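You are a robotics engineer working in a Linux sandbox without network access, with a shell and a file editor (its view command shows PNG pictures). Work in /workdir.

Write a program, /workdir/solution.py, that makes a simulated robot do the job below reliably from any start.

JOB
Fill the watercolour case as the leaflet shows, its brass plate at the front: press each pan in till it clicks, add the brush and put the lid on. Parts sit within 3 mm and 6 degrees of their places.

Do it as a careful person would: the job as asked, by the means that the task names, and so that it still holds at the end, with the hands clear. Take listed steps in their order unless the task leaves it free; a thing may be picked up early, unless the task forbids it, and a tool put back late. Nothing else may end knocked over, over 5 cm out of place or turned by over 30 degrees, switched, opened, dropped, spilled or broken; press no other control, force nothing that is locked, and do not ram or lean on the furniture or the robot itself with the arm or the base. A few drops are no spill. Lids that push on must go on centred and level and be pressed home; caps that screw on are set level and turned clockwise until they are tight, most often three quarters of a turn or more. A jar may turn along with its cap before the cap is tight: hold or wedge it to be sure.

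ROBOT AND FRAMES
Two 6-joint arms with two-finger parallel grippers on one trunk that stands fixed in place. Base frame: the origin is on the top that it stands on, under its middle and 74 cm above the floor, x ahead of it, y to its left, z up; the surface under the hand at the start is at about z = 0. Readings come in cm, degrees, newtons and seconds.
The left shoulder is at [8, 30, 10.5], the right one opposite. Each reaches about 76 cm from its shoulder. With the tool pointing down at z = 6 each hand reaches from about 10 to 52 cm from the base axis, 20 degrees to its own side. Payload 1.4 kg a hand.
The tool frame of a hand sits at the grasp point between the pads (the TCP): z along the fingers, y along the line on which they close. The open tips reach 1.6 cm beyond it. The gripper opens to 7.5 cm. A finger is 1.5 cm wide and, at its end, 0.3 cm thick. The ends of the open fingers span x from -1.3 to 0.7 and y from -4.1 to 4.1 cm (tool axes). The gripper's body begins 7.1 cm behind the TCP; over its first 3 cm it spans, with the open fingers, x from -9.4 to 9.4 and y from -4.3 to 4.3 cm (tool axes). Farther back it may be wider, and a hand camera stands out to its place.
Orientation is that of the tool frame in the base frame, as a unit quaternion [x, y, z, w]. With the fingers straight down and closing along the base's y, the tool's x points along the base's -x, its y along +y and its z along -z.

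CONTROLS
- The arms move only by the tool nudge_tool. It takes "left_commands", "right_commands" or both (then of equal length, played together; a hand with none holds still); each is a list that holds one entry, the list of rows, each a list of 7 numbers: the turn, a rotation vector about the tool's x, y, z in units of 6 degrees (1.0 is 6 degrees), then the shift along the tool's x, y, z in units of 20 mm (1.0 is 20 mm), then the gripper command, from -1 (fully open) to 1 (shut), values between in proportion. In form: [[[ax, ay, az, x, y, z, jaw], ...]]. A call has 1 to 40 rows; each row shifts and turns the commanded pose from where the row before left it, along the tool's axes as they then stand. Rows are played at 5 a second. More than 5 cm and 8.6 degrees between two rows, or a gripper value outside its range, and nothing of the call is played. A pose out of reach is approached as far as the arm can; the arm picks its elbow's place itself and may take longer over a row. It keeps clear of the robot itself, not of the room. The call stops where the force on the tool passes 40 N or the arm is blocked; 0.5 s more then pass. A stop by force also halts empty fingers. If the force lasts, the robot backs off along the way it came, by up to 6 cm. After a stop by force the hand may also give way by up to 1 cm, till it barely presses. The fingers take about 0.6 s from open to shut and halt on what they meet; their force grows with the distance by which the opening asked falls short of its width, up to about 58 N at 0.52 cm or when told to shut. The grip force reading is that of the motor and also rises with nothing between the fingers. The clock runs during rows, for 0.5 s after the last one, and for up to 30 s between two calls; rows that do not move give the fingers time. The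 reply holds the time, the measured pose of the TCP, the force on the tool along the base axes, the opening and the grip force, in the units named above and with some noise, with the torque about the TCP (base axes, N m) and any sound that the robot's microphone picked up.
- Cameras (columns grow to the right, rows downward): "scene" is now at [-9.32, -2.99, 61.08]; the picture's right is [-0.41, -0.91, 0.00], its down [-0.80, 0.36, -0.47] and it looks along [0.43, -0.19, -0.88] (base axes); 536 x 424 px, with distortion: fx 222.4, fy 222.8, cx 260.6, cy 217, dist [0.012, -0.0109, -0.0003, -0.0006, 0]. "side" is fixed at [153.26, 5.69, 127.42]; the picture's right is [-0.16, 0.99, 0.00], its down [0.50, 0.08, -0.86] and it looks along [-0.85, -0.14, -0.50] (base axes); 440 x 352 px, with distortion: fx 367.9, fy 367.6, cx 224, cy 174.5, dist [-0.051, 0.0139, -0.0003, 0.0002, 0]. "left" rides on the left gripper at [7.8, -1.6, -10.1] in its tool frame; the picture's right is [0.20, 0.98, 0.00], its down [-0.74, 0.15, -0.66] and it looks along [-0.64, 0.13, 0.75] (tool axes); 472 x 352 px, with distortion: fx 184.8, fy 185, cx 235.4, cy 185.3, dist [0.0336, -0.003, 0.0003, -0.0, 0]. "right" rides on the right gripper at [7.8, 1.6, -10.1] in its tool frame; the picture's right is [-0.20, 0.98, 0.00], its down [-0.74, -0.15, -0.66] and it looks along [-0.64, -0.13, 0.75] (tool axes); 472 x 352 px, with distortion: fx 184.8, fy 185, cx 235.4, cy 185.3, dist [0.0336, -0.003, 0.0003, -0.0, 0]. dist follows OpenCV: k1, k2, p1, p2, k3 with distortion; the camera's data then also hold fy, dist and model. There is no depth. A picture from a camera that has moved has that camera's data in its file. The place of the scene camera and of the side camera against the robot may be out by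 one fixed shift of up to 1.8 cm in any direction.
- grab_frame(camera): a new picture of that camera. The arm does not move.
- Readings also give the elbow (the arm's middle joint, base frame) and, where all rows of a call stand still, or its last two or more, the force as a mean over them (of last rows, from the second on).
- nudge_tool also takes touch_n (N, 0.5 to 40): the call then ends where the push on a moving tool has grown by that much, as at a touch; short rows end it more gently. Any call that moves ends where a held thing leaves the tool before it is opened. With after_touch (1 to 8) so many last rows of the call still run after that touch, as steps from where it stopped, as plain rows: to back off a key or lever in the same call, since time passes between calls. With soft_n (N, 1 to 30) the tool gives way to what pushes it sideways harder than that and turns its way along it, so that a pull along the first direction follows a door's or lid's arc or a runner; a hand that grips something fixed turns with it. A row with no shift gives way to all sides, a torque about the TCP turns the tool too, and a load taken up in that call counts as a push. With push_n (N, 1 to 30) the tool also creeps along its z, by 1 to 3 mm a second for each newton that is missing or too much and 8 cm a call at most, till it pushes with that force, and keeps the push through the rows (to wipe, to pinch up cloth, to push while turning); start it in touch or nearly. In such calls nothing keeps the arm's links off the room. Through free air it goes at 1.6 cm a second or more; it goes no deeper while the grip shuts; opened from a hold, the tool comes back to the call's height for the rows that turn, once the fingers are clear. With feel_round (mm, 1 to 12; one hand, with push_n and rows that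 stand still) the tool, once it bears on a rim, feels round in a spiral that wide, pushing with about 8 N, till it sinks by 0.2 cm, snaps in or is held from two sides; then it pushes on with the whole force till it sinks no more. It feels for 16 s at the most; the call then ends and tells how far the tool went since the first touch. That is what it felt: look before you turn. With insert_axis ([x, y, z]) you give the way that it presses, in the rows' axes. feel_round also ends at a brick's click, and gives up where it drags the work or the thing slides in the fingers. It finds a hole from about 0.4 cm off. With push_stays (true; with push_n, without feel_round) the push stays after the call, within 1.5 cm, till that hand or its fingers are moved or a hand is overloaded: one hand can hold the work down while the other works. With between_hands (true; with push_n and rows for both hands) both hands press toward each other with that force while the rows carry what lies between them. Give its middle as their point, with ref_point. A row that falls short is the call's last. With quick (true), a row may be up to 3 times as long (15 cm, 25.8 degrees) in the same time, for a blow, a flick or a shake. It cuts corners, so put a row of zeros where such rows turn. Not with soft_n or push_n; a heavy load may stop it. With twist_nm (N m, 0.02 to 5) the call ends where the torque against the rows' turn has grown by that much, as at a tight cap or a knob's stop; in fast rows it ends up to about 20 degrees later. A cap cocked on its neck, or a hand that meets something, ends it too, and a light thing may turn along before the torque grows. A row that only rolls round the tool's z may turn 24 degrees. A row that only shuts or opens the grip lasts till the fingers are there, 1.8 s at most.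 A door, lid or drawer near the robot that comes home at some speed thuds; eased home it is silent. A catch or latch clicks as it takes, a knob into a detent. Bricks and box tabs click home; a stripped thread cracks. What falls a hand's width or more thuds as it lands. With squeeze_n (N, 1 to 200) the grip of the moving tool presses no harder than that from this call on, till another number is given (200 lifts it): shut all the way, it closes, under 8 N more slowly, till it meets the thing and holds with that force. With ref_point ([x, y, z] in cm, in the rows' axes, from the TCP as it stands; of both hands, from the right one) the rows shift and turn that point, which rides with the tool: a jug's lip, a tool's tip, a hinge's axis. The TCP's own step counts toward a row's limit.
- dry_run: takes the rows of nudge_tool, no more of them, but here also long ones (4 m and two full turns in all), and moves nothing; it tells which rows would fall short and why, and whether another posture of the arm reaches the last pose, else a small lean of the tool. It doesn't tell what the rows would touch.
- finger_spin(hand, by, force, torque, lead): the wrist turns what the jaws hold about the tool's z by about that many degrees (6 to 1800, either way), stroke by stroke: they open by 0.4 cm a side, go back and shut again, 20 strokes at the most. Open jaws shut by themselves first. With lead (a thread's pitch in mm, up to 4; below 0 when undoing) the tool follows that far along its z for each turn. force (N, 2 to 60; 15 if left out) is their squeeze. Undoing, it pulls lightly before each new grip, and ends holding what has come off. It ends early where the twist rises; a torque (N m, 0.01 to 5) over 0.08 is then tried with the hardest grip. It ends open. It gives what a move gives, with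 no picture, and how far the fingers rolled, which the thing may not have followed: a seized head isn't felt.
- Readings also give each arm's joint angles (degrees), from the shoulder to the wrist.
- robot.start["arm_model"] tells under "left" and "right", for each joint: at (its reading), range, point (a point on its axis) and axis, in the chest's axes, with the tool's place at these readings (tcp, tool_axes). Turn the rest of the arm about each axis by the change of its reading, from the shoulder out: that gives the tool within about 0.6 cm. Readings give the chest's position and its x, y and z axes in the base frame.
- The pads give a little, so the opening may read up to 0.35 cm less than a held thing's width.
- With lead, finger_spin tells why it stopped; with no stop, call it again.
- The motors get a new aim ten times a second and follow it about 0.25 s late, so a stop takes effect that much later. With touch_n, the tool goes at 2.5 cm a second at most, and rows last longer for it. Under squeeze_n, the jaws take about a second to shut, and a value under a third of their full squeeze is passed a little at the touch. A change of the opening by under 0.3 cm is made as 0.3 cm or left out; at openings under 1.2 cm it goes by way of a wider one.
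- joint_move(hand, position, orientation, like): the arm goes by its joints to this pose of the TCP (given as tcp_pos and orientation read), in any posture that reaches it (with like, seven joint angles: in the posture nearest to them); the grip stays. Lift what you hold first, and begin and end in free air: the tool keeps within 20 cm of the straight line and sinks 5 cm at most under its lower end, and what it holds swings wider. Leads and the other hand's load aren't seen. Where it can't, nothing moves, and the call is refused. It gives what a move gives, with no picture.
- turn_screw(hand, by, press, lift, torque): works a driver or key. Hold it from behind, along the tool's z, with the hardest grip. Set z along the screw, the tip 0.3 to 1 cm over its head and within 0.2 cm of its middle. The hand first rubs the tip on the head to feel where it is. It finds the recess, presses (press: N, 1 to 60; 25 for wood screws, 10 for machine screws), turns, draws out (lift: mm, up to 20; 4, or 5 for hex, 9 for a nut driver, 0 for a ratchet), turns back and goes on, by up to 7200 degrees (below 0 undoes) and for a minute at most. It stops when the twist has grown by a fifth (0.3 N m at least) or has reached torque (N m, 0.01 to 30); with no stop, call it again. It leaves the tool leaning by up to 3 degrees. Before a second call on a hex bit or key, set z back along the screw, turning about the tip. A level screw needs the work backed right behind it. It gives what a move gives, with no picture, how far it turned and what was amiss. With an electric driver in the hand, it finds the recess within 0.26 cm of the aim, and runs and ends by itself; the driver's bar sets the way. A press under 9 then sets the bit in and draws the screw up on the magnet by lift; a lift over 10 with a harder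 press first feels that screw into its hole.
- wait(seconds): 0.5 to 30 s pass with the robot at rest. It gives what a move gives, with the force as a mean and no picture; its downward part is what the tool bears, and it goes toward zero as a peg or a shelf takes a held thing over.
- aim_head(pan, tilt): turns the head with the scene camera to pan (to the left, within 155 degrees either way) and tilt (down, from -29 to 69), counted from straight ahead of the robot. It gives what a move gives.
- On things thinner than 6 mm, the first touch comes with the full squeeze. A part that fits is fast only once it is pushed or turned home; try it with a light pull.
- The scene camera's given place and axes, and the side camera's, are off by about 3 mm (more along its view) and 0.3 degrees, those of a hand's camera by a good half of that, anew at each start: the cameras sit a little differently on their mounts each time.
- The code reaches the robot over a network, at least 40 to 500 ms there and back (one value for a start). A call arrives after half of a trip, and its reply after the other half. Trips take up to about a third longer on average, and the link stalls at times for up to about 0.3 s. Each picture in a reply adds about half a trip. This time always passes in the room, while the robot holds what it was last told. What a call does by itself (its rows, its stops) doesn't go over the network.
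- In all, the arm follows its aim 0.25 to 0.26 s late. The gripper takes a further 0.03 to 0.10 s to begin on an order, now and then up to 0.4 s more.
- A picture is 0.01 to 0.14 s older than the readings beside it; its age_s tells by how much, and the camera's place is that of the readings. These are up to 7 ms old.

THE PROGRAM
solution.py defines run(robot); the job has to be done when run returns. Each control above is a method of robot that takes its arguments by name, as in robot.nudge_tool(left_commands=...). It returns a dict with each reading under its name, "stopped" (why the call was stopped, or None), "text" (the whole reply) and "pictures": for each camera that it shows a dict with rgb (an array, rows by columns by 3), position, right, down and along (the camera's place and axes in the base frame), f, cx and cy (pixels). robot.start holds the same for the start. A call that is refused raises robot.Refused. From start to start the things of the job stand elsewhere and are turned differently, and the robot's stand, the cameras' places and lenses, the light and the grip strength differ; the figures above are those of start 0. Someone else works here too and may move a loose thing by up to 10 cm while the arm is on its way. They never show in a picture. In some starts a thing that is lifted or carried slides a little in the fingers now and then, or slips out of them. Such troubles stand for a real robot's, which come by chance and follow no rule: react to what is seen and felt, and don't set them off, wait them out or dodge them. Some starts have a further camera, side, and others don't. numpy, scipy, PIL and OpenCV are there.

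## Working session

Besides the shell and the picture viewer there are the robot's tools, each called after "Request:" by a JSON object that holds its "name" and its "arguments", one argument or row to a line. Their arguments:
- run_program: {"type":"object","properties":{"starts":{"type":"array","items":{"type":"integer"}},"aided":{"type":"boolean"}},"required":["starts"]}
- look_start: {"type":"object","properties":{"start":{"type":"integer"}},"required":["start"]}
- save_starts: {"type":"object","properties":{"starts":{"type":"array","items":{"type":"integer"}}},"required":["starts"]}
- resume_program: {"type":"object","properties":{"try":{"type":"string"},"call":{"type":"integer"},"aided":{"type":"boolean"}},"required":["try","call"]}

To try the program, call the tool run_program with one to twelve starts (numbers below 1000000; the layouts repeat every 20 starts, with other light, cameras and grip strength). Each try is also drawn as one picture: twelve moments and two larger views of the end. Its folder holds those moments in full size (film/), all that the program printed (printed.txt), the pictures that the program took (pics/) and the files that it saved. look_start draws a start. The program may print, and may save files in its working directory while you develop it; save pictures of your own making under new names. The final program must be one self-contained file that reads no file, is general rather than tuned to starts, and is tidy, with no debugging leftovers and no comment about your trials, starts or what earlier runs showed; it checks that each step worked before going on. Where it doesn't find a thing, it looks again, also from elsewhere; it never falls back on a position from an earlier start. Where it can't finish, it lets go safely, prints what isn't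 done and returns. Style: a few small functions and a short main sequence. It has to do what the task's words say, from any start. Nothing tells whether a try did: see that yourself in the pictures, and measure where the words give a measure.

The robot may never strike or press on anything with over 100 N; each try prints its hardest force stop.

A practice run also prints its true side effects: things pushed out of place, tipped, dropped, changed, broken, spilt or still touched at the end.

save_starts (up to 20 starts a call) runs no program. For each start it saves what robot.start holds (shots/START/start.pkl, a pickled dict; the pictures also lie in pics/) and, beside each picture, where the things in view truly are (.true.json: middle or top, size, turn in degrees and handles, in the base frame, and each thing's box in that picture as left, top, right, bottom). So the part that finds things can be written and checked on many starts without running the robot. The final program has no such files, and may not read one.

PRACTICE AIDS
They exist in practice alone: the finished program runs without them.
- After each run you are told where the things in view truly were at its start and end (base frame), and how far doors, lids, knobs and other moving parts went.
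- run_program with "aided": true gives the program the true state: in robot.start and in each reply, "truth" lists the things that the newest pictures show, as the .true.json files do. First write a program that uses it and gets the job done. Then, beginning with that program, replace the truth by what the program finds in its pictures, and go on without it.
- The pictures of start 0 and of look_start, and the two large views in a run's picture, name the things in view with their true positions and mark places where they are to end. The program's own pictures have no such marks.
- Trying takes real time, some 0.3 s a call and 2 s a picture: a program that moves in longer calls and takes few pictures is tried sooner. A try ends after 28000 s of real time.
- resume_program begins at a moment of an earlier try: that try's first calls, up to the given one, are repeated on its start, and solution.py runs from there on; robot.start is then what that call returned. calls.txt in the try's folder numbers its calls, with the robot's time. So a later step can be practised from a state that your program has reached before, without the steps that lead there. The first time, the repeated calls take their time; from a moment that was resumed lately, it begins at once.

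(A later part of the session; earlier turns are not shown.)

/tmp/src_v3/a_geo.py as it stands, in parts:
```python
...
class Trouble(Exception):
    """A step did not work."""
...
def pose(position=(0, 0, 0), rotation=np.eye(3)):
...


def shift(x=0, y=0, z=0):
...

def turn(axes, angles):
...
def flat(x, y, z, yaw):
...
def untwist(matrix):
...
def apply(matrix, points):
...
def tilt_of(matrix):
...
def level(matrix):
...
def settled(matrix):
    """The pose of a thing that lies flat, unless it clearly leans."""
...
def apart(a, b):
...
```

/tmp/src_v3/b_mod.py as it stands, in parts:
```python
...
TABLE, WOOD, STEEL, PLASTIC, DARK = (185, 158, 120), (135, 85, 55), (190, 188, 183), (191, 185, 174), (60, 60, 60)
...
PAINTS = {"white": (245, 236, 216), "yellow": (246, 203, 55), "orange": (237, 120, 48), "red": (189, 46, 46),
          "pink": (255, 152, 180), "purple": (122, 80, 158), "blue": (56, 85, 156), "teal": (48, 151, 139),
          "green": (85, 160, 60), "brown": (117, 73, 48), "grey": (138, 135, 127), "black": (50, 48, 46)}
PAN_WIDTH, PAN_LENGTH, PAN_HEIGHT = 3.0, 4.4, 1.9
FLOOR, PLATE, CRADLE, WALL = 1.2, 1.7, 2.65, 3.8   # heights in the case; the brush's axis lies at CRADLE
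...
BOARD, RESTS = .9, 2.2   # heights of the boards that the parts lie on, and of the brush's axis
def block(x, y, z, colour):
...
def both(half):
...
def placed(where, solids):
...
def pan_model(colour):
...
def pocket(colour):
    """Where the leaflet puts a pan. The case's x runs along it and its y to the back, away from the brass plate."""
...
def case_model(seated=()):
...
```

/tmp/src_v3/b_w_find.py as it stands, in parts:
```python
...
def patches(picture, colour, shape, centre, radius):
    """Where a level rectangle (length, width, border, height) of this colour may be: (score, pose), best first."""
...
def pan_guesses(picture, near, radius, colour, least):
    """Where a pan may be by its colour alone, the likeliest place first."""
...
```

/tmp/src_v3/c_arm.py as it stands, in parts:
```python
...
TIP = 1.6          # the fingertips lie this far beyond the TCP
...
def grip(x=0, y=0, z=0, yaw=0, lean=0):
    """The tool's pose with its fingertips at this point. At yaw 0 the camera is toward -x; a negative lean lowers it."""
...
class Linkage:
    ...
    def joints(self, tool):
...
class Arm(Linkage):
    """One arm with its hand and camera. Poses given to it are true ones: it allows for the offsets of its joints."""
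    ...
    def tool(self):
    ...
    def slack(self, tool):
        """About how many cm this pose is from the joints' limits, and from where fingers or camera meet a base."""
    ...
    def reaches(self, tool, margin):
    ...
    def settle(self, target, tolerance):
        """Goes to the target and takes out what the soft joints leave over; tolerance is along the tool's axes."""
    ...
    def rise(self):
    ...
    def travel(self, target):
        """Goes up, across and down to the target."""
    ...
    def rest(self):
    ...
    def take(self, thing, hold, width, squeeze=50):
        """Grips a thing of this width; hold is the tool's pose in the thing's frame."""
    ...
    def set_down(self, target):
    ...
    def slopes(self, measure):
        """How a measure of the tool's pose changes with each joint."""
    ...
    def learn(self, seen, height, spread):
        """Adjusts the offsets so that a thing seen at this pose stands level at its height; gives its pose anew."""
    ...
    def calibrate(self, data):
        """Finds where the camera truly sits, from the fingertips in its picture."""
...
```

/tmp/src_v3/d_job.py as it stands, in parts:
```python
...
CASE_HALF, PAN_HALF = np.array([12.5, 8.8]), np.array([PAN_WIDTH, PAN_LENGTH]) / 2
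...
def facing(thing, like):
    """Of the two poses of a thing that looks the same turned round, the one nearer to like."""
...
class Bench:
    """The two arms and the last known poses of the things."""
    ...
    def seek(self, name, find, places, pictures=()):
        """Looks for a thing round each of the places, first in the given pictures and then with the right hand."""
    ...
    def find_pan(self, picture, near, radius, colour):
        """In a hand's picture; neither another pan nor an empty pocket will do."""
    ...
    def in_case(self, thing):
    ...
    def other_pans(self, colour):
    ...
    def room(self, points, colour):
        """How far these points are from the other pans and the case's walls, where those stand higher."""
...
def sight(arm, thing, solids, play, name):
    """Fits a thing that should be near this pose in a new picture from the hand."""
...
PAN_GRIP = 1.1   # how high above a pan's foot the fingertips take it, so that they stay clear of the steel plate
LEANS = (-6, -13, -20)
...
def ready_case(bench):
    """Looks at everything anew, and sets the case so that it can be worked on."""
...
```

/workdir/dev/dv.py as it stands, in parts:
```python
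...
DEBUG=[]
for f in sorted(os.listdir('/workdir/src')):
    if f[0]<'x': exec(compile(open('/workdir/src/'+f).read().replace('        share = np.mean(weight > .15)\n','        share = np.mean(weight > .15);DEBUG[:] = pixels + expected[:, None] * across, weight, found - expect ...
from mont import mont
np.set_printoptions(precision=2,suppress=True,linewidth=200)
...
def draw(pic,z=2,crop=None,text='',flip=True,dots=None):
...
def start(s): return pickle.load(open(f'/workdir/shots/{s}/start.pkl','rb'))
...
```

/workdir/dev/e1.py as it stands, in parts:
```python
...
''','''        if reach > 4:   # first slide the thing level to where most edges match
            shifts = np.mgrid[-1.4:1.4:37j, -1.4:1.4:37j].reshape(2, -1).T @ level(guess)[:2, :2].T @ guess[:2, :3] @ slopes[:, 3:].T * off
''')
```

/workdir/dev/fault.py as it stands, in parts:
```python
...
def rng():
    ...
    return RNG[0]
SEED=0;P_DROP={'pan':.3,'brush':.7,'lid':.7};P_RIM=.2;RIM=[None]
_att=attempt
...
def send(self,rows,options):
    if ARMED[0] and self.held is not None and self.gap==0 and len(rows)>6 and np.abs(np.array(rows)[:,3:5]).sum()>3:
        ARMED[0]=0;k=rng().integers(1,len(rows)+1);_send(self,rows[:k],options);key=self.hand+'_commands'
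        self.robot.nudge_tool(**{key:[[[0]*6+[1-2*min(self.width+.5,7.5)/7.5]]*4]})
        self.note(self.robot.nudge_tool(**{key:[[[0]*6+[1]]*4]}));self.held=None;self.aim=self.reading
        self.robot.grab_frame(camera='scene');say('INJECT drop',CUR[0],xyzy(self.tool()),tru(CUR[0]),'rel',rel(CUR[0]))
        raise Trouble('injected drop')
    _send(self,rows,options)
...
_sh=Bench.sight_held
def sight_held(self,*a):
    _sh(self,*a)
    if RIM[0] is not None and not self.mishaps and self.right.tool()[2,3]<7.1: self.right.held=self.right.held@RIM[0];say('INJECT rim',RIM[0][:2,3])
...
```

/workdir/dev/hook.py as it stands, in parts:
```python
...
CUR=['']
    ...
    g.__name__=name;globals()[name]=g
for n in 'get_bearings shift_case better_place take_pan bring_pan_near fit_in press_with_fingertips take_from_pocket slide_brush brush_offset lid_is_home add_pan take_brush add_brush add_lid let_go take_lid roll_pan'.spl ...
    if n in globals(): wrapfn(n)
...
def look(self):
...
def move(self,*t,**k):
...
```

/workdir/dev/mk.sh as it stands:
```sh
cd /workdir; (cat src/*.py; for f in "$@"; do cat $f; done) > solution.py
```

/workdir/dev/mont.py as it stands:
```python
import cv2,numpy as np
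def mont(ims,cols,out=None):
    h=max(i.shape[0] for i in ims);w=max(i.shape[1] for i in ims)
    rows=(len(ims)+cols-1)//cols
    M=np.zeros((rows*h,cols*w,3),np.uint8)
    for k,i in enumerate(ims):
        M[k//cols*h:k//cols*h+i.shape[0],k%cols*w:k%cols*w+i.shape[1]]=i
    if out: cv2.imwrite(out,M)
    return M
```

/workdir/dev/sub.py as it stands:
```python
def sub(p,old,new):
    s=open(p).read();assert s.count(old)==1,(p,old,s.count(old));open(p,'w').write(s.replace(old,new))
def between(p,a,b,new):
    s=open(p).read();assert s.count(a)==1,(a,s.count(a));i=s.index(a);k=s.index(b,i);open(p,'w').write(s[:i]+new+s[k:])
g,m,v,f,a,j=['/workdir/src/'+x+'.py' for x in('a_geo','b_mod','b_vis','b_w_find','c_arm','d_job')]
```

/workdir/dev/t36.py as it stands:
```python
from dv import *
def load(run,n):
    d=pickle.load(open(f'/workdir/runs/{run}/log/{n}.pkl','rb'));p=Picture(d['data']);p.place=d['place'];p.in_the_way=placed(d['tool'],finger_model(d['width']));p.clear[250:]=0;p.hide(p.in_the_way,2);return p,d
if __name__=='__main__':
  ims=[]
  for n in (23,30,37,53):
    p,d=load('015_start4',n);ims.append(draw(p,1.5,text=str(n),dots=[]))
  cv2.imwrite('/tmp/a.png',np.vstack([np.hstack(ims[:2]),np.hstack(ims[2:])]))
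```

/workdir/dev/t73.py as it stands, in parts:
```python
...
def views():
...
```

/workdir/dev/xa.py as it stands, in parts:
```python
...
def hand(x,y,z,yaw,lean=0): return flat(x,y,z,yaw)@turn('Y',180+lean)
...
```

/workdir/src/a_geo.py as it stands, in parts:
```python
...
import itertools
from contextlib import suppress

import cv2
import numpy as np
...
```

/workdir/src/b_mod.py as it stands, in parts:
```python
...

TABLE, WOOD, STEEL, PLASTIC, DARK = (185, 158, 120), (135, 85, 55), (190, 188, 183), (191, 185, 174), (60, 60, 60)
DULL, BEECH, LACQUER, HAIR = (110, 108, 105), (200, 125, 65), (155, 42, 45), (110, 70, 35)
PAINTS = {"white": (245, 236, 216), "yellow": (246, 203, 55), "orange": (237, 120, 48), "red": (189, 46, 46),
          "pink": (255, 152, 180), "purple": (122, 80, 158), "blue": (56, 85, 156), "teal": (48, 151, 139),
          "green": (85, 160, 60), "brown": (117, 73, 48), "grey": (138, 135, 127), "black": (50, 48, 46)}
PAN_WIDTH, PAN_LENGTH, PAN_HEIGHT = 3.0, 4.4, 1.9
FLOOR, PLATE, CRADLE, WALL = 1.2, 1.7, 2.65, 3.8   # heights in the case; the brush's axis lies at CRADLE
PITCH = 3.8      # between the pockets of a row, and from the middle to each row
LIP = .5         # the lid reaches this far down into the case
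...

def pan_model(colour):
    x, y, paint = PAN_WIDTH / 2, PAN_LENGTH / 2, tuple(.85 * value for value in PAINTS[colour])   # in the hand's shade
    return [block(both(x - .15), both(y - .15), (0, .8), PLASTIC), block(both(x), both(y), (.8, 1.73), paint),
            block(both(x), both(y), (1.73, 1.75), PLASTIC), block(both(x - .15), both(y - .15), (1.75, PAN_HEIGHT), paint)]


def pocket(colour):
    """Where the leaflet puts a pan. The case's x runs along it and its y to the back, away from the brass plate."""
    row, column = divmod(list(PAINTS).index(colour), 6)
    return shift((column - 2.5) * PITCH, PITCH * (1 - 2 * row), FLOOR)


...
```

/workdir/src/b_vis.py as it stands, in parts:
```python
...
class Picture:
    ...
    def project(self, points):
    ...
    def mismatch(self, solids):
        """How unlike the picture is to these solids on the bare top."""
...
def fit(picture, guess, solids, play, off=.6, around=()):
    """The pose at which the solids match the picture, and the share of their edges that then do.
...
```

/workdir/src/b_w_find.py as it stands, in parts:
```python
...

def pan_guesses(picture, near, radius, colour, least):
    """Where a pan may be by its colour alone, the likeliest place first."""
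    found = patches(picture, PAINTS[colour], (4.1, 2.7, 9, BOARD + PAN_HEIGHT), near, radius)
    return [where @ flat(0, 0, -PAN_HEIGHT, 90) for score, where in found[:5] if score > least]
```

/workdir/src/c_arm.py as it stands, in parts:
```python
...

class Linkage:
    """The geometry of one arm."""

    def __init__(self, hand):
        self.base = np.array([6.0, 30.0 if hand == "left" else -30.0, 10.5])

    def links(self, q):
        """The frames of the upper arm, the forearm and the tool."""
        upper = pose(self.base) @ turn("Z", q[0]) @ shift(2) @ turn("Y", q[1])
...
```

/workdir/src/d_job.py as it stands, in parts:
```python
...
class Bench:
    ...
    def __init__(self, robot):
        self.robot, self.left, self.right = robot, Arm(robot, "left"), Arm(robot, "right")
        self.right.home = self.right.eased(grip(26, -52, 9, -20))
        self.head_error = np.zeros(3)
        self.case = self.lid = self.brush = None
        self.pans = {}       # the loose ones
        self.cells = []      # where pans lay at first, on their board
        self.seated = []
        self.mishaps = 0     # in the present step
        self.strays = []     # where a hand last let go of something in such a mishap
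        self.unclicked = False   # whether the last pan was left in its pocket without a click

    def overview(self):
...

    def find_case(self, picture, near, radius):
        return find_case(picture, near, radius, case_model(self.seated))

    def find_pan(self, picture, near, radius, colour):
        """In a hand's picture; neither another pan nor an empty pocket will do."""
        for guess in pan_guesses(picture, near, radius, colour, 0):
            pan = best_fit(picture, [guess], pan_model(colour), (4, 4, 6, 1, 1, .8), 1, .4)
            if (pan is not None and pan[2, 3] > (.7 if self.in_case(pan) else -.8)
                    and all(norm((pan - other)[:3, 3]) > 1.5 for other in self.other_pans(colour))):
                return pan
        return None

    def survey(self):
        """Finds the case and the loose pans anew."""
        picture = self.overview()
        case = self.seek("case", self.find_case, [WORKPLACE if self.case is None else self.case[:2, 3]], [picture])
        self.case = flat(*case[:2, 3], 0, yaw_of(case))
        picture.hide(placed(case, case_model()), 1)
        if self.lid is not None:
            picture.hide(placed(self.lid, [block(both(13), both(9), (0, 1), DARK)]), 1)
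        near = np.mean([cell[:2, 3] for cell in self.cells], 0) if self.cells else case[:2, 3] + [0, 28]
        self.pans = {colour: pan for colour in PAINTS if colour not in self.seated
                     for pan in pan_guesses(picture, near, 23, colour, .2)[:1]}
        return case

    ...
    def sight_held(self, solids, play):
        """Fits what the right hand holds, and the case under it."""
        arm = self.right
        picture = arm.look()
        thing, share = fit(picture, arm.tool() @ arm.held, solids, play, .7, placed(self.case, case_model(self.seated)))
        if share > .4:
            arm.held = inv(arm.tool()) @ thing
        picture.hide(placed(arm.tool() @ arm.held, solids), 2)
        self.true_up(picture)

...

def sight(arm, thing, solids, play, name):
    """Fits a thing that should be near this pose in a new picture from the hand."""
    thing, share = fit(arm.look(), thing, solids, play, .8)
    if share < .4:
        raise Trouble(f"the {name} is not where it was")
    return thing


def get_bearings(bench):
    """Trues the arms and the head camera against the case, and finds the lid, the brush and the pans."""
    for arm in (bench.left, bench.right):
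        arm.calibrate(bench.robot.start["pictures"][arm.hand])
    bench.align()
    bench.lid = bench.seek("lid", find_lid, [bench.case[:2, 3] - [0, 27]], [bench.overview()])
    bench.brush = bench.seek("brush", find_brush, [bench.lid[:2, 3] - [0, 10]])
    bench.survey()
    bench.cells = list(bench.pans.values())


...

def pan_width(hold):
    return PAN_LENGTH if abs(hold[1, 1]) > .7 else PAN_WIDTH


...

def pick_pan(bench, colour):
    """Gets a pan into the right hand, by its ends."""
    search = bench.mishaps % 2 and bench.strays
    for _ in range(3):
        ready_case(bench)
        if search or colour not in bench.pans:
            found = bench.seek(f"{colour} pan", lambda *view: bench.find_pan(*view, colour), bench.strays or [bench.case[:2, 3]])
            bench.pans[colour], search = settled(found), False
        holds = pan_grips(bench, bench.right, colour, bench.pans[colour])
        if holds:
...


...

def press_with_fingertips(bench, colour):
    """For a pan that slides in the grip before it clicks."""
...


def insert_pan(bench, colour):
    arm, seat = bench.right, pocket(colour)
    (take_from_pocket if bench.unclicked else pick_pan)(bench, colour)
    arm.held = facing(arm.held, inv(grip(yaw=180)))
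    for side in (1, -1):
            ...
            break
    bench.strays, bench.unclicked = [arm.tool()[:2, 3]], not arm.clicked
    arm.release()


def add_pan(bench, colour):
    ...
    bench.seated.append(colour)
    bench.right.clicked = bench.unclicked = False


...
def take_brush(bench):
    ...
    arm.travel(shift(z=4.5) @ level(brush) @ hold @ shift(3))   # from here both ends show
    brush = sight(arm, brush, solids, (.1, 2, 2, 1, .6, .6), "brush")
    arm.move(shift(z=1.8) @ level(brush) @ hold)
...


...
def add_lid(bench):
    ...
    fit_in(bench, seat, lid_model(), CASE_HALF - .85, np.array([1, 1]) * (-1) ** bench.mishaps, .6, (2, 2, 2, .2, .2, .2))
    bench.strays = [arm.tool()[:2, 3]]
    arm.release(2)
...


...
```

```bash
cd /workdir/dev && cat > e2.py <<'EOF'
from sub import *
sub(v,'''            shifts = np.mgrid[-1.4:1.4:37j, -1.4:1.4:37j].reshape(2, -1).T @ level(guess)[:2, :2].T @ guess[:2, :3] @ slopes[:, 3:].T * off
''','''            slides = np.mgrid[-1.4:1.4:37j, -1.4:1.4:37j].reshape(2, -1).T @ (inv(level(guess)) @ guess)[:2, :3]
            shifts = off * slides @ slopes[:, 3:].T
''')
between(m,'def pan_model(colour):','def pocket(','''def pan_model(colour, toppled=False):
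    """While a pan stands upright, its foot and the sides of its rim are in shadow and barely show."""
    foot, rim, plastic = (.04, 1.55, LIT_PLASTIC) if toppled else (.15, 1.73, PLASTIC)
    paint = tuple(.85 * value for value in PAINTS[colour])   # in the hand's shade
    layers = (foot, (0, .8), plastic), (0, (.8, rim), paint), (0, (rim, 1.75), plastic), (.15, (1.75, PAN_HEIGHT), paint)
    return [block(both(PAN_WIDTH / 2 - inset), both(PAN_LENGTH / 2 - inset), *layer) for inset, *layer in layers]


''')
sub(m,'''TABLE, WOOD, STEEL, PLASTIC, DARK = (185, 158, 120), (135, 85, 55), (190, 188, 183), (191, 185, 174), (60, 60, 60)
DULL, BEECH, LACQUER, HAIR = (110, 108, 105), (200, 125, 65), (155, 42, 45), (110, 70, 35)
''','''TABLE, WOOD, BEECH, DARK = (185, 158, 120), (135, 85, 55), (200, 125, 65), (60, 60, 60)
STEEL, DULL, PLASTIC, LIT_PLASTIC = (190, 188, 183), (110, 108, 105), (191, 185, 174), (225, 220, 208)
LACQUER, HAIR = (155, 42, 45), (110, 70, 35)
''')
sub(m,'PAN_WIDTH, PAN_LENGTH, PAN_HEIGHT = 3.0, 4.4, 1.9\n','PAN_WIDTH, PAN_LENGTH, PAN_HEIGHT = 3.0, 4.4, 1.9\nPAN_MIDDLE = shift(z=PAN_HEIGHT / 2)\n')
s=open(f).read();i=s.index('def pan_guesses')
open(f,'w').write(s[:i]+'''def pan_guesses(picture, near, radius, colour, least, roll=0):
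    """Where a pan may be by its colour alone, the likeliest place first. Upside down, every pan looks white."""
    paint, width = PAINTS["white" if roll == 180 else colour], 1.5 if abs(roll) == 90 else 2.7
    found = patches(picture, paint, (4.1, width, 9, BOARD + PAN_HEIGHT + .5 * bool(roll)), near, radius)
    return [where @ inv(PAN_MIDDLE) @ turn("ZY", (90, roll)) @ inv(PAN_MIDDLE) for score, where in found[:5] if score > least]


def pan_fits(picture, near, radius, colour, roll, around):
    """Poses and matching shares of all that may be this pan, lying rolled by so much."""
    solids, plays = pan_model(colour, bool(roll)), [(4, 10, 8, 1, 1, 1)] * 2 if roll else [(4, 4, 6, 1, 1, .8)]
    for pan in pan_guesses(picture, near, radius, colour, 0, roll):
        for play, off in zip(plays, (1.1, .6)):
            pan, share = fit(picture, pan, solids, play, off, around)
        yield pan, share


''')
between(j,'    def find_pan(self','    def survey','''    def find_pan(self, picture, near, radius, colour):
        """In a hand's picture; neither another pan nor an empty pocket will do. It may have toppled."""
        best, least = None, .4
        for roll in (0, 90, -90, 180):
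            for pan, share in pan_fits(picture, near, radius, colour, roll, self.case_solids()):
                merit, middle = share - .3 * bool(roll), (pan @ PAN_MIDDLE)[:3, 3]
                if (merit > least and (1.65 if self.in_case(pan) else .15) < middle[2] < 6
                        and all(norm(middle - (other @ PAN_MIDDLE)[:3, 3]) > 1.8 for other in self.other_pans(colour))):
                    best, least = pan, merit
            if least > .7:
                break
        return best

''')
sub(j,'''    def find_case(self, picture''','''    def case_solids(self):
        return placed(self.case, case_model(self.seated))

    def find_case(self, picture''')
sub(j,"play, .7, placed(self.case, case_model(self.seated)))","play, .7, self.case_solids())")
EOF
python e2.py; cat > t76.py <<'EOF'
from t73 import *
def mk(d,case=None):
    b=Bench.__new__(Bench);b.case=d['case'];b.seated=d['seated'];b.pans={};return b
def others(d,c):
    tc=d['truth']['watercolour case'];o=np.r_[d['case'][:2,3]-tc['centre'][:2],0]
    return {k.split()[0]:pose(np.array(v['centre'])+o-[0,0,.95]) for k,v in d['truth'].items() if k.endswith('colour pan') and not k.startswith(c+' ')}
if __name__=='__main__':
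  import collections;C=collections.Counter();t0=time.time()
  for run,n,c,p,d,t,P in views():
    b=mk(d);b.pans=others(d,c);T=b.find_pan(p,P[:2]+[3,3],24,c);kind='up' if t['tilt']<45 else 'side' if t['tilt']<135 else 'over'
    if T is None: r='none'
    else:
        e=apply(T,[0,0,.95])-P;r='ok' if norm(e)<2 and abs(tilt_of(T)-t['tilt'])<25 else 'BAD'
    C[kind,r]+=1
    if r!='ok': print(run[-2:],n,c,t['tilt'],r,*(() if T is None else(e,round(tilt_of(T)))))
  print(C,time.time()-t0)
EOF
python t76.py
```

```text
45 327 white 180 BAD [ 0.33 -0.32 -0.81] 1
45 329 white 180 BAD [-0.14 -0.41 -0.11] 2
45 331 white 180 BAD [-3.03 -8.53 -0.53] 1
45 345 red 159 none
45 347 red 159 none
45 369 brown 90 BAD [-2.32  2.58 -1.06] 5
45 371 brown 90 BAD [-1.67  3.26 -1.66] 2
45 373 brown 90 BAD [10.59  9.16 -2.04] 1
46 305 white 0 BAD [14.7  10.22 -0.89] 0
46 323 pink 90 none
46 325 pink 90 none
46 333 red 180 none
46 341 blue 153 none
46 343 blue 153 none
46 345 blue 153 none
46 349 teal 180 none
46 351 teal 180 none
46 355 black 90 BAD [ 10.83 -14.13  -0.08] 173
46 369 brown 0 BAD [ -3.41 -11.65   0.72] 3
49 323 pink 90 BAD [-8.72  3.47 -0.79] 168
49 327 red 33 none
49 329 red 33 none
49 331 red 33 none
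49 353 black 180 none
49 363 brown 44 BAD [-0.58 -0.32  0.09] 7
49 365 brown 44 none
49 367 brown 44 BAD [ 7.01 -8.52 -1.52] 0
Counter({('up', 'ok'): 34, ('over', 'ok'): 24, ('side', 'ok'): 11, ('over', 'none'): 9, ('side', 'BAD'): 5, ('up', 'BAD'): 4, ('up', 'none'): 4, ('over', 'BAD'): 3, ('side', 'none'): 2}) 45.977431297302246
```

```bash
cd /workdir/dev && cat > t77.py <<'EOF'
from t76 import *
ims=[]
for run,n,c,p,d,t,P in views():
    if (run[-2:],n) in [('45',369),('45',371),('45',373),('46',369),('49',367),('46',305),('46',355),('49',323)]:
        b=mk(d);b.pans=others(d,c);T=b.find_pan(p,P[:2]+[3,3],24,c)
        T2,q=fit(p,T,pan_model(c,tilt_of(T)>45),(1,1,1,.1,.1,.1),.3,b.case_solids())
        print(run,n,c,round(q,2),(inv(b.case)@T)[:3,3],round(p.mismatch(b.case_solids())-p.mismatch(b.case_solids()+placed(T,pan_model(c,tilt_of(T)>45))),1))
        ims.append(draw(p,3,(*p.project(apply(T,[0,0,1])),120,110),f'{c} {q:.2f}'))
cv2.imwrite('/tmp/a.png',np.vstack([np.hstack(ims[i:i+4]) for i in range(0,len(ims),4)]))
EOF
python t77.py
```

```text
021_start45 369 brown 0.58 [ 6.34 -4.74  1.79] 32.3
021_start45 371 brown 0.81 [ 5.71 -4.02  1.19] 32.1
021_start45 373 brown 0.76 [-0.34  8.2   0.81] 2.2
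021_start46 305 white 0.68 [-9.2  10.42  0.86] 2.3
021_start46 355 black 0.93 [-10.96  11.37   3.26] 5.7
021_start46 369 brown 0.91 [-9.28  4.14  1.67] 34.3
021_start49 323 pink 0.99 [ 3.61 -6.2   3.24] 10.6
021_start49 367 brown 0.37 [-10.93   3.4    0.84] 18.8
```

View /tmp/a.png

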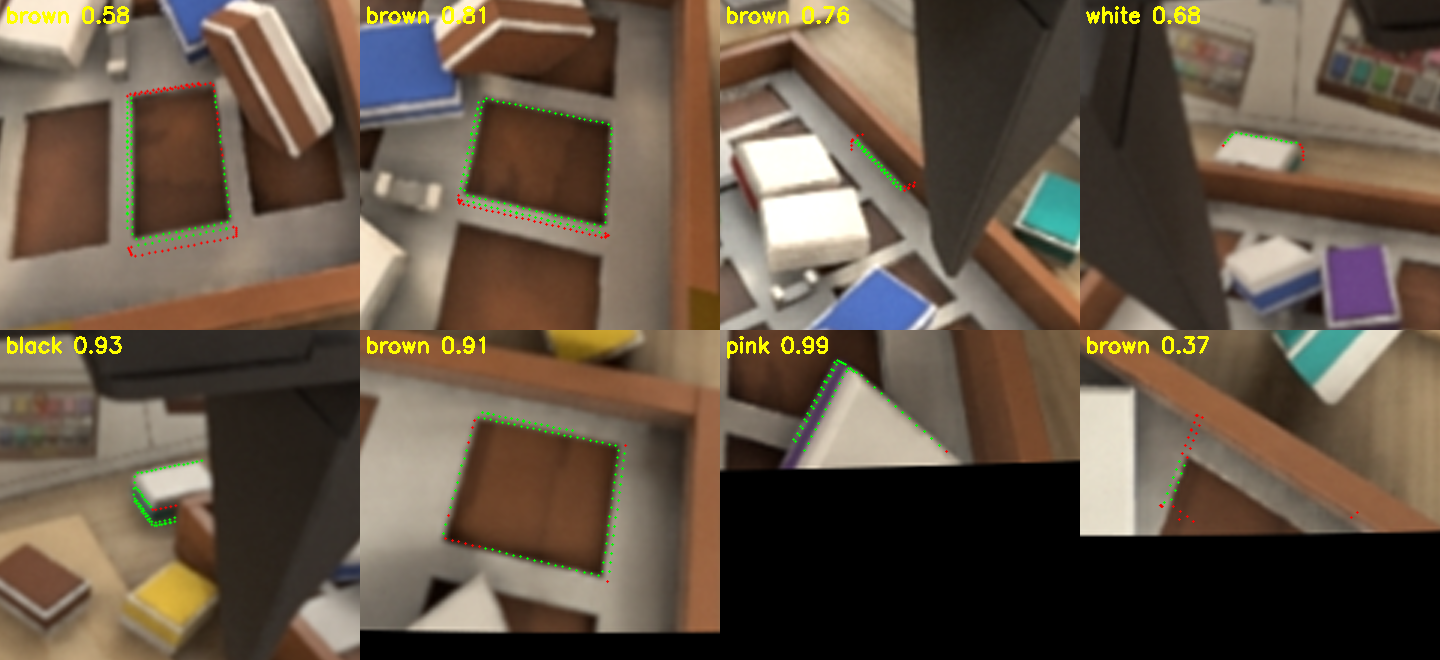

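```bash
cd /workdir/dev && cat > e3.py <<'EOF'
from sub import *
sub(j,'''        self.unclicked = False   # whether the last pan was left in its pocket without a click
''','')
between(j,'def sight(arm','def get_bearings','')
sub(j,'''    def sight_held(self''','''    def sight(self, arm, thing, solids, play, name):
        """Fits a thing that should be near this pose in a new picture from the hand."""
        thing, share = fit(arm.look(), thing, solids, play, .8, self.case_solids())
        if share < .4:
            raise Trouble(f"the {name} is not where it was")
        return thing

    def sight_held(self''')
s=open(j).read().replace('= sight(arm','= bench.sight(arm');open(j,'w').write(s)
between(j,'def pan_width(hold)','def press_with_fingertips','''def toppled(pan):
    return tilt_of(pan) > 45


def pan_width(hold):
    return PAN_LENGTH if abs(hold[1, 1]) > .7 else PAN_WIDTH


def pan_room(bench, colour, pan):
    return bench.room(apply(pan, [(x, y, 0) for x in both(PAN_HALF[0]) for y in both(PAN_HALF[1])] + [(0, 0, 0)]), colour)


def finger_room(bench, colour, pan, hold):
    tips = [(x, side * (pan_width(hold) / 2 + .9), TIP) for x in (-.8, 0, .7) for side in (-1, 1)]
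    return bench.room(apply(pan @ hold, tips), colour)


def pan_grips(bench, arm, colour, pan, yaws=(0, 180), leans=LEANS, margin=1.5, room=.35):
    """The grips that reach a pan and leave room for the fingers; yaws 0 and 180 take it by its ends."""
    holds = [grip(0, 0, PAN_GRIP, yaw, lean) for lean in leans for yaw in yaws]
    if arm is bench.right and apart(pan, bench.left.home) < 18:
        return []
    return [hold for hold in holds
            if clears(pan @ hold) and arm.reaches(pan @ hold, margin) and finger_room(bench, colour, pan, hold) > room]


def pan_options(bench, colour, room):
    """All ways in which either arm can take a pan, as (arm, hold), the easiest first."""
    pan = bench.pans[colour]
    yaws, leans = ((0, 180), range(-175, 180, 5)) if toppled(pan) else ((90, 270, 0, 180), LEANS + (8,))

    def strain(option):
        arm, hold = option
        roll, lean = abs(arm.joints(pan @ hold)[5]), tilt_of(hold @ turn("X", 180))
        return roll / 60 + lean / 20 - min(finger_room(bench, colour, pan, hold), 1) - 2 * min(arm.slack(pan @ hold), 2)

    return sorted(((arm, hold) for arm in (bench.left, bench.right)
                   for hold in pan_grips(bench, arm, colour, pan, yaws, leans, -2, room)), key=strain)


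def approach_pan(bench, arm, colour, hold, gap):
    """Brings the fingers to just over a pan, and gives its pose."""
    pan = bench.pans[colour]
    (bench.left if arm is bench.right else bench.right).rest()
    arm.gap, bench.strays = gap, [pan[:2, 3]]
    arm.travel(shift(z=3.8) @ pan @ hold)
    seen = bench.find_pan(arm.look(), pan[:2, 3], 4, colour)
    if seen is None or norm(untwist(inv(pan) @ facing(seen, pan))[:3]) > 35:
        raise Trouble(f"the {colour} pan is not where it was")
    pan = facing(seen, pan)
    if tilt_of(pan) < 9 and any(apart(pan, cell) < 2 for cell in bench.cells):
        pan = level(arm.learn(pan, BOARD, (2, 2, .2)))
    for height in (2.4, 1.4):
        arm.move(shift(z=height) @ settled(pan) @ hold)
        pan = bench.sight(arm, settled(pan), pan_model(colour, toppled(pan)), (.7, .7, 4, .6, .6, .3), f"{colour} pan")
    arm.settle(shift(z=1.3) @ settled(pan) @ hold, (.35, .35, .6))
    return settled(pan)


def take_pan(bench, arm, colour, hold):
    """Picks a pan up, and gives the pose that it had."""
    pan = approach_pan(bench, arm, colour, hold, pan_width(hold) + 1.4)
    arm.take(pan, hold, pan_width(hold) - .1)
    return pan


def drag_pan(bench, arm, colour, hold):
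    """Draws a pan that leaves the fingers no room into the open, with the fingertips on its top."""
    pan = approach_pan(bench, arm, colour, hold, 2)
    ways = [pose(apply(turn("Z", yaw), (2, 0, 0))) for yaw in range(0, 360, 30)]
    way = max(ways, key=lambda way: pan_room(bench, colour, way @ pan))
    arm.move(shift(z=.1) @ pan @ hold, way @ shift(z=.1) @ pan @ hold, step=.5, free=False)
    arm.rise()


def righted(hold):
    """The grip in which to let go of a pan: upright, or so far turned toward that that it tips onto its next face."""
    if tilt_of(hold @ turn("X", 180)) < 30:
        return hold
    leant = [shift(z=.7) @ hold @ shift(z=TIP) @ turn("Y", lean) @ shift(z=-TIP) for lean in sorted(range(-180, 180, 5), key=abs)]
    return next(tool for tool in leant if clears(shift(z=BOARD) @ tool))


def free_cell(bench, arm, colour, hold):
    """A free place on the board that this arm reaches, and from which the right hand can take the pan by its ends."""
    spots = [flat(*cell[:2, 3], BOARD, yaw) for cell in bench.cells for yaw in (90, -90)]
    spots = [spot for spot in spots if pan_room(bench, colour, spot) > 1 and not bench.in_case(spot)
             and arm.reaches(spot @ hold, 1) and pan_grips(bench, bench.right, colour, spot)]
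    return min(spots, key=lambda spot: apart(spot, bench.case) / 3 - pan_room(bench, colour, spot), default=None)


def bring_pan_near(bench, colour):
    """Moves a pan that the right hand cannot take by its ends to where it can."""
    for arm, hold in pan_options(bench, colour, .35):
        spot = free_cell(bench, arm, colour, righted(hold))
        if spot is not None:
            error = (take_pan(bench, arm, colour, hold) - bench.pans[colour])[:3, 3] * [1, 1, 0]
            bench.strays = [spot[:2, 3]]
            return arm.set_down(pose(error * (norm(error) < 2.5)) @ spot @ righted(hold))
    for arm, hold in pan_options(bench, colour, -1)[:1]:
        return drag_pan(bench, arm, colour, hold)
    raise Trouble(f"the {colour} pan is out of reach")


def pick_pan(bench, colour):
    """Gets a pan into the right hand, by its ends. After every other mishap, the hand looks for it."""
    for _ in range(4):
        ready_case(bench)
        if colour not in bench.pans or bench.strays and bench.mishaps % 2:
            places = bench.strays or [bench.case[:2, 3]]
            bench.pans[colour] = settled(bench.seek(f"{colour} pan", partial(bench.find_pan, colour=colour), places))
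        holds = pan_grips(bench, bench.right, colour, bench.pans[colour])
        if holds:
            return take_pan(bench, bench.right, colour, holds[0])
        bring_pan_near(bench, colour)
    raise Trouble(f"the {colour} pan could not be brought within reach")


''')
sub(j,"    (take_from_pocket if bench.unclicked else pick_pan)(bench, colour)\n","    pick_pan(bench, colour)\n")
sub(j,"bench.strays, bench.unclicked = [arm.tool()[:2, 3]], not arm.clicked","bench.strays = [arm.tool()[:2, 3]]")
sub(j,"bench.right.clicked = bench.unclicked = False","bench.right.clicked = False")
sub(g,"from contextlib import suppress\n","from contextlib import suppress\nfrom functools import partial\n")
sub(a,'''class Linkage:''','''def clears(tool):
    """Whether the gripper's body stays higher than the walls of the case."""
    return apply(tool, [(x, y, -7.1) for x in both(9.4) for y in both(4.3)])[:, 2].min() > WALL + .4


class Linkage:''')
sub(v,"share = np.mean(weight > .15)","share = np.sum(weight > .15) / max(len(weight), 60)")
sub('/workdir/dev/dv.py',"""replace('        share = np.mean(weight > .15)\\n','        share = np.mean(weight > .15);DEBUG""","""replace('max(len(weight), 60)\\n','max(len(weight), 60);DEBUG""")
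sub('/workdir/dev/hook.py',"take_from_pocket","drag_pan approach_pan")
EOF
python e3.py; python t76.py | tail -22; cat > t78.py <<'EOF'
from dv import *
class R: pass
for s in (0,3,7,11,15):
    r=R();r.start=start(s)
    for h in('left','right'):
        arm=Arm(r,h);arm.calibrate(r.start['pictures'][h]);print(s,h,len(DEBUG[1]),(DEBUG[1]>.15).sum(),end='; ')
EOF
python t78.py
```

```text
45 371 brown 90 BAD [-1.67  3.26 -1.66] 2
45 373 brown 90 BAD [10.59  9.16 -2.04] 1
46 305 white 0 none
46 323 pink 90 none
46 325 pink 90 none
46 333 red 180 none
46 341 blue 153 none
46 343 blue 153 none
46 345 blue 153 none
46 349 teal 180 none
46 351 teal 180 none
46 355 black 90 BAD [ 10.83 -14.13  -0.08] 173
46 369 brown 0 BAD [ -3.41 -11.65   0.72] 3
49 323 pink 90 BAD [-8.72  3.47 -0.79] 168
49 327 red 33 none
49 329 red 33 none
49 331 red 33 none
49 353 black 180 none
49 363 brown 44 BAD [-0.58 -0.32  0.09] 7
49 365 brown 44 none
49 367 brown 44 BAD [ 7.01 -8.52 -1.52] 0
Counter({('up', 'ok'): 34, ('over', 'ok'): 24, ('side', 'ok'): 11, ('over', 'none'): 10, ('side', 'BAD'): 5, ('up', 'none'): 5, ('up', 'BAD'): 3, ('over', 'BAD'): 2, ('side', 'none'): 2}) 40.80246949195862
0 left 128 127; 0 right 134 124; 3 left 124 116; 3 right 126 119; 7 left 125 123; 7 right 121 116; 11 left 131 128; 11 right 133 129; 15 left 122 121; 15 right 126 126; 
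```

```bash
cd /workdir/dev && cat > e4.py <<'EOF'
from sub import *
sub(v,"share = np.sum(weight > .15) / max(len(weight), 60)","share = np.mean(weight > .15)")
sub('/workdir/dev/dv.py',"""replace('max(len(weight), 60)\\n','max(len(weight), 60);DEBUG""","""replace('np.mean(weight > .15)\\n','np.mean(weight > .15);DEBUG""")
sub(j,"bench.strays and bench.mishaps % 2:","bench.strays and bench.mishaps in (2, 4, 6):")
sub('/workdir/dev/fault.py',"key=self.hand+'_commands'\n","""key=self.hand+'_commands'
        if ' w' in CUR[0] and rng().random()<P_TOPPLE:
            self.aim=self.reading;t=max((shift(z=2.5)@self.tool()@turn('Y',s) for s in(-55,55)),key=self.slack)
            with suppress(Trouble): self.move(t,step=3)
""")
sub('/workdir/dev/fault.py',"SEED=0;P_DROP={'pan':.3,'brush':.7,'lid':.7};P_RIM=.2","SEED=1;P_TOPPLE=.6;P_DROP={'pan':.3,'brush':.3,'lid':.3};P_RIM=.1")
EOF
python e4.py; cd ..; sh dev/mk.sh dev/hook.py dev/fault.py; python -c "import ast;ast.parse(open('solution.py').read())"
```

```text
(no output)
```

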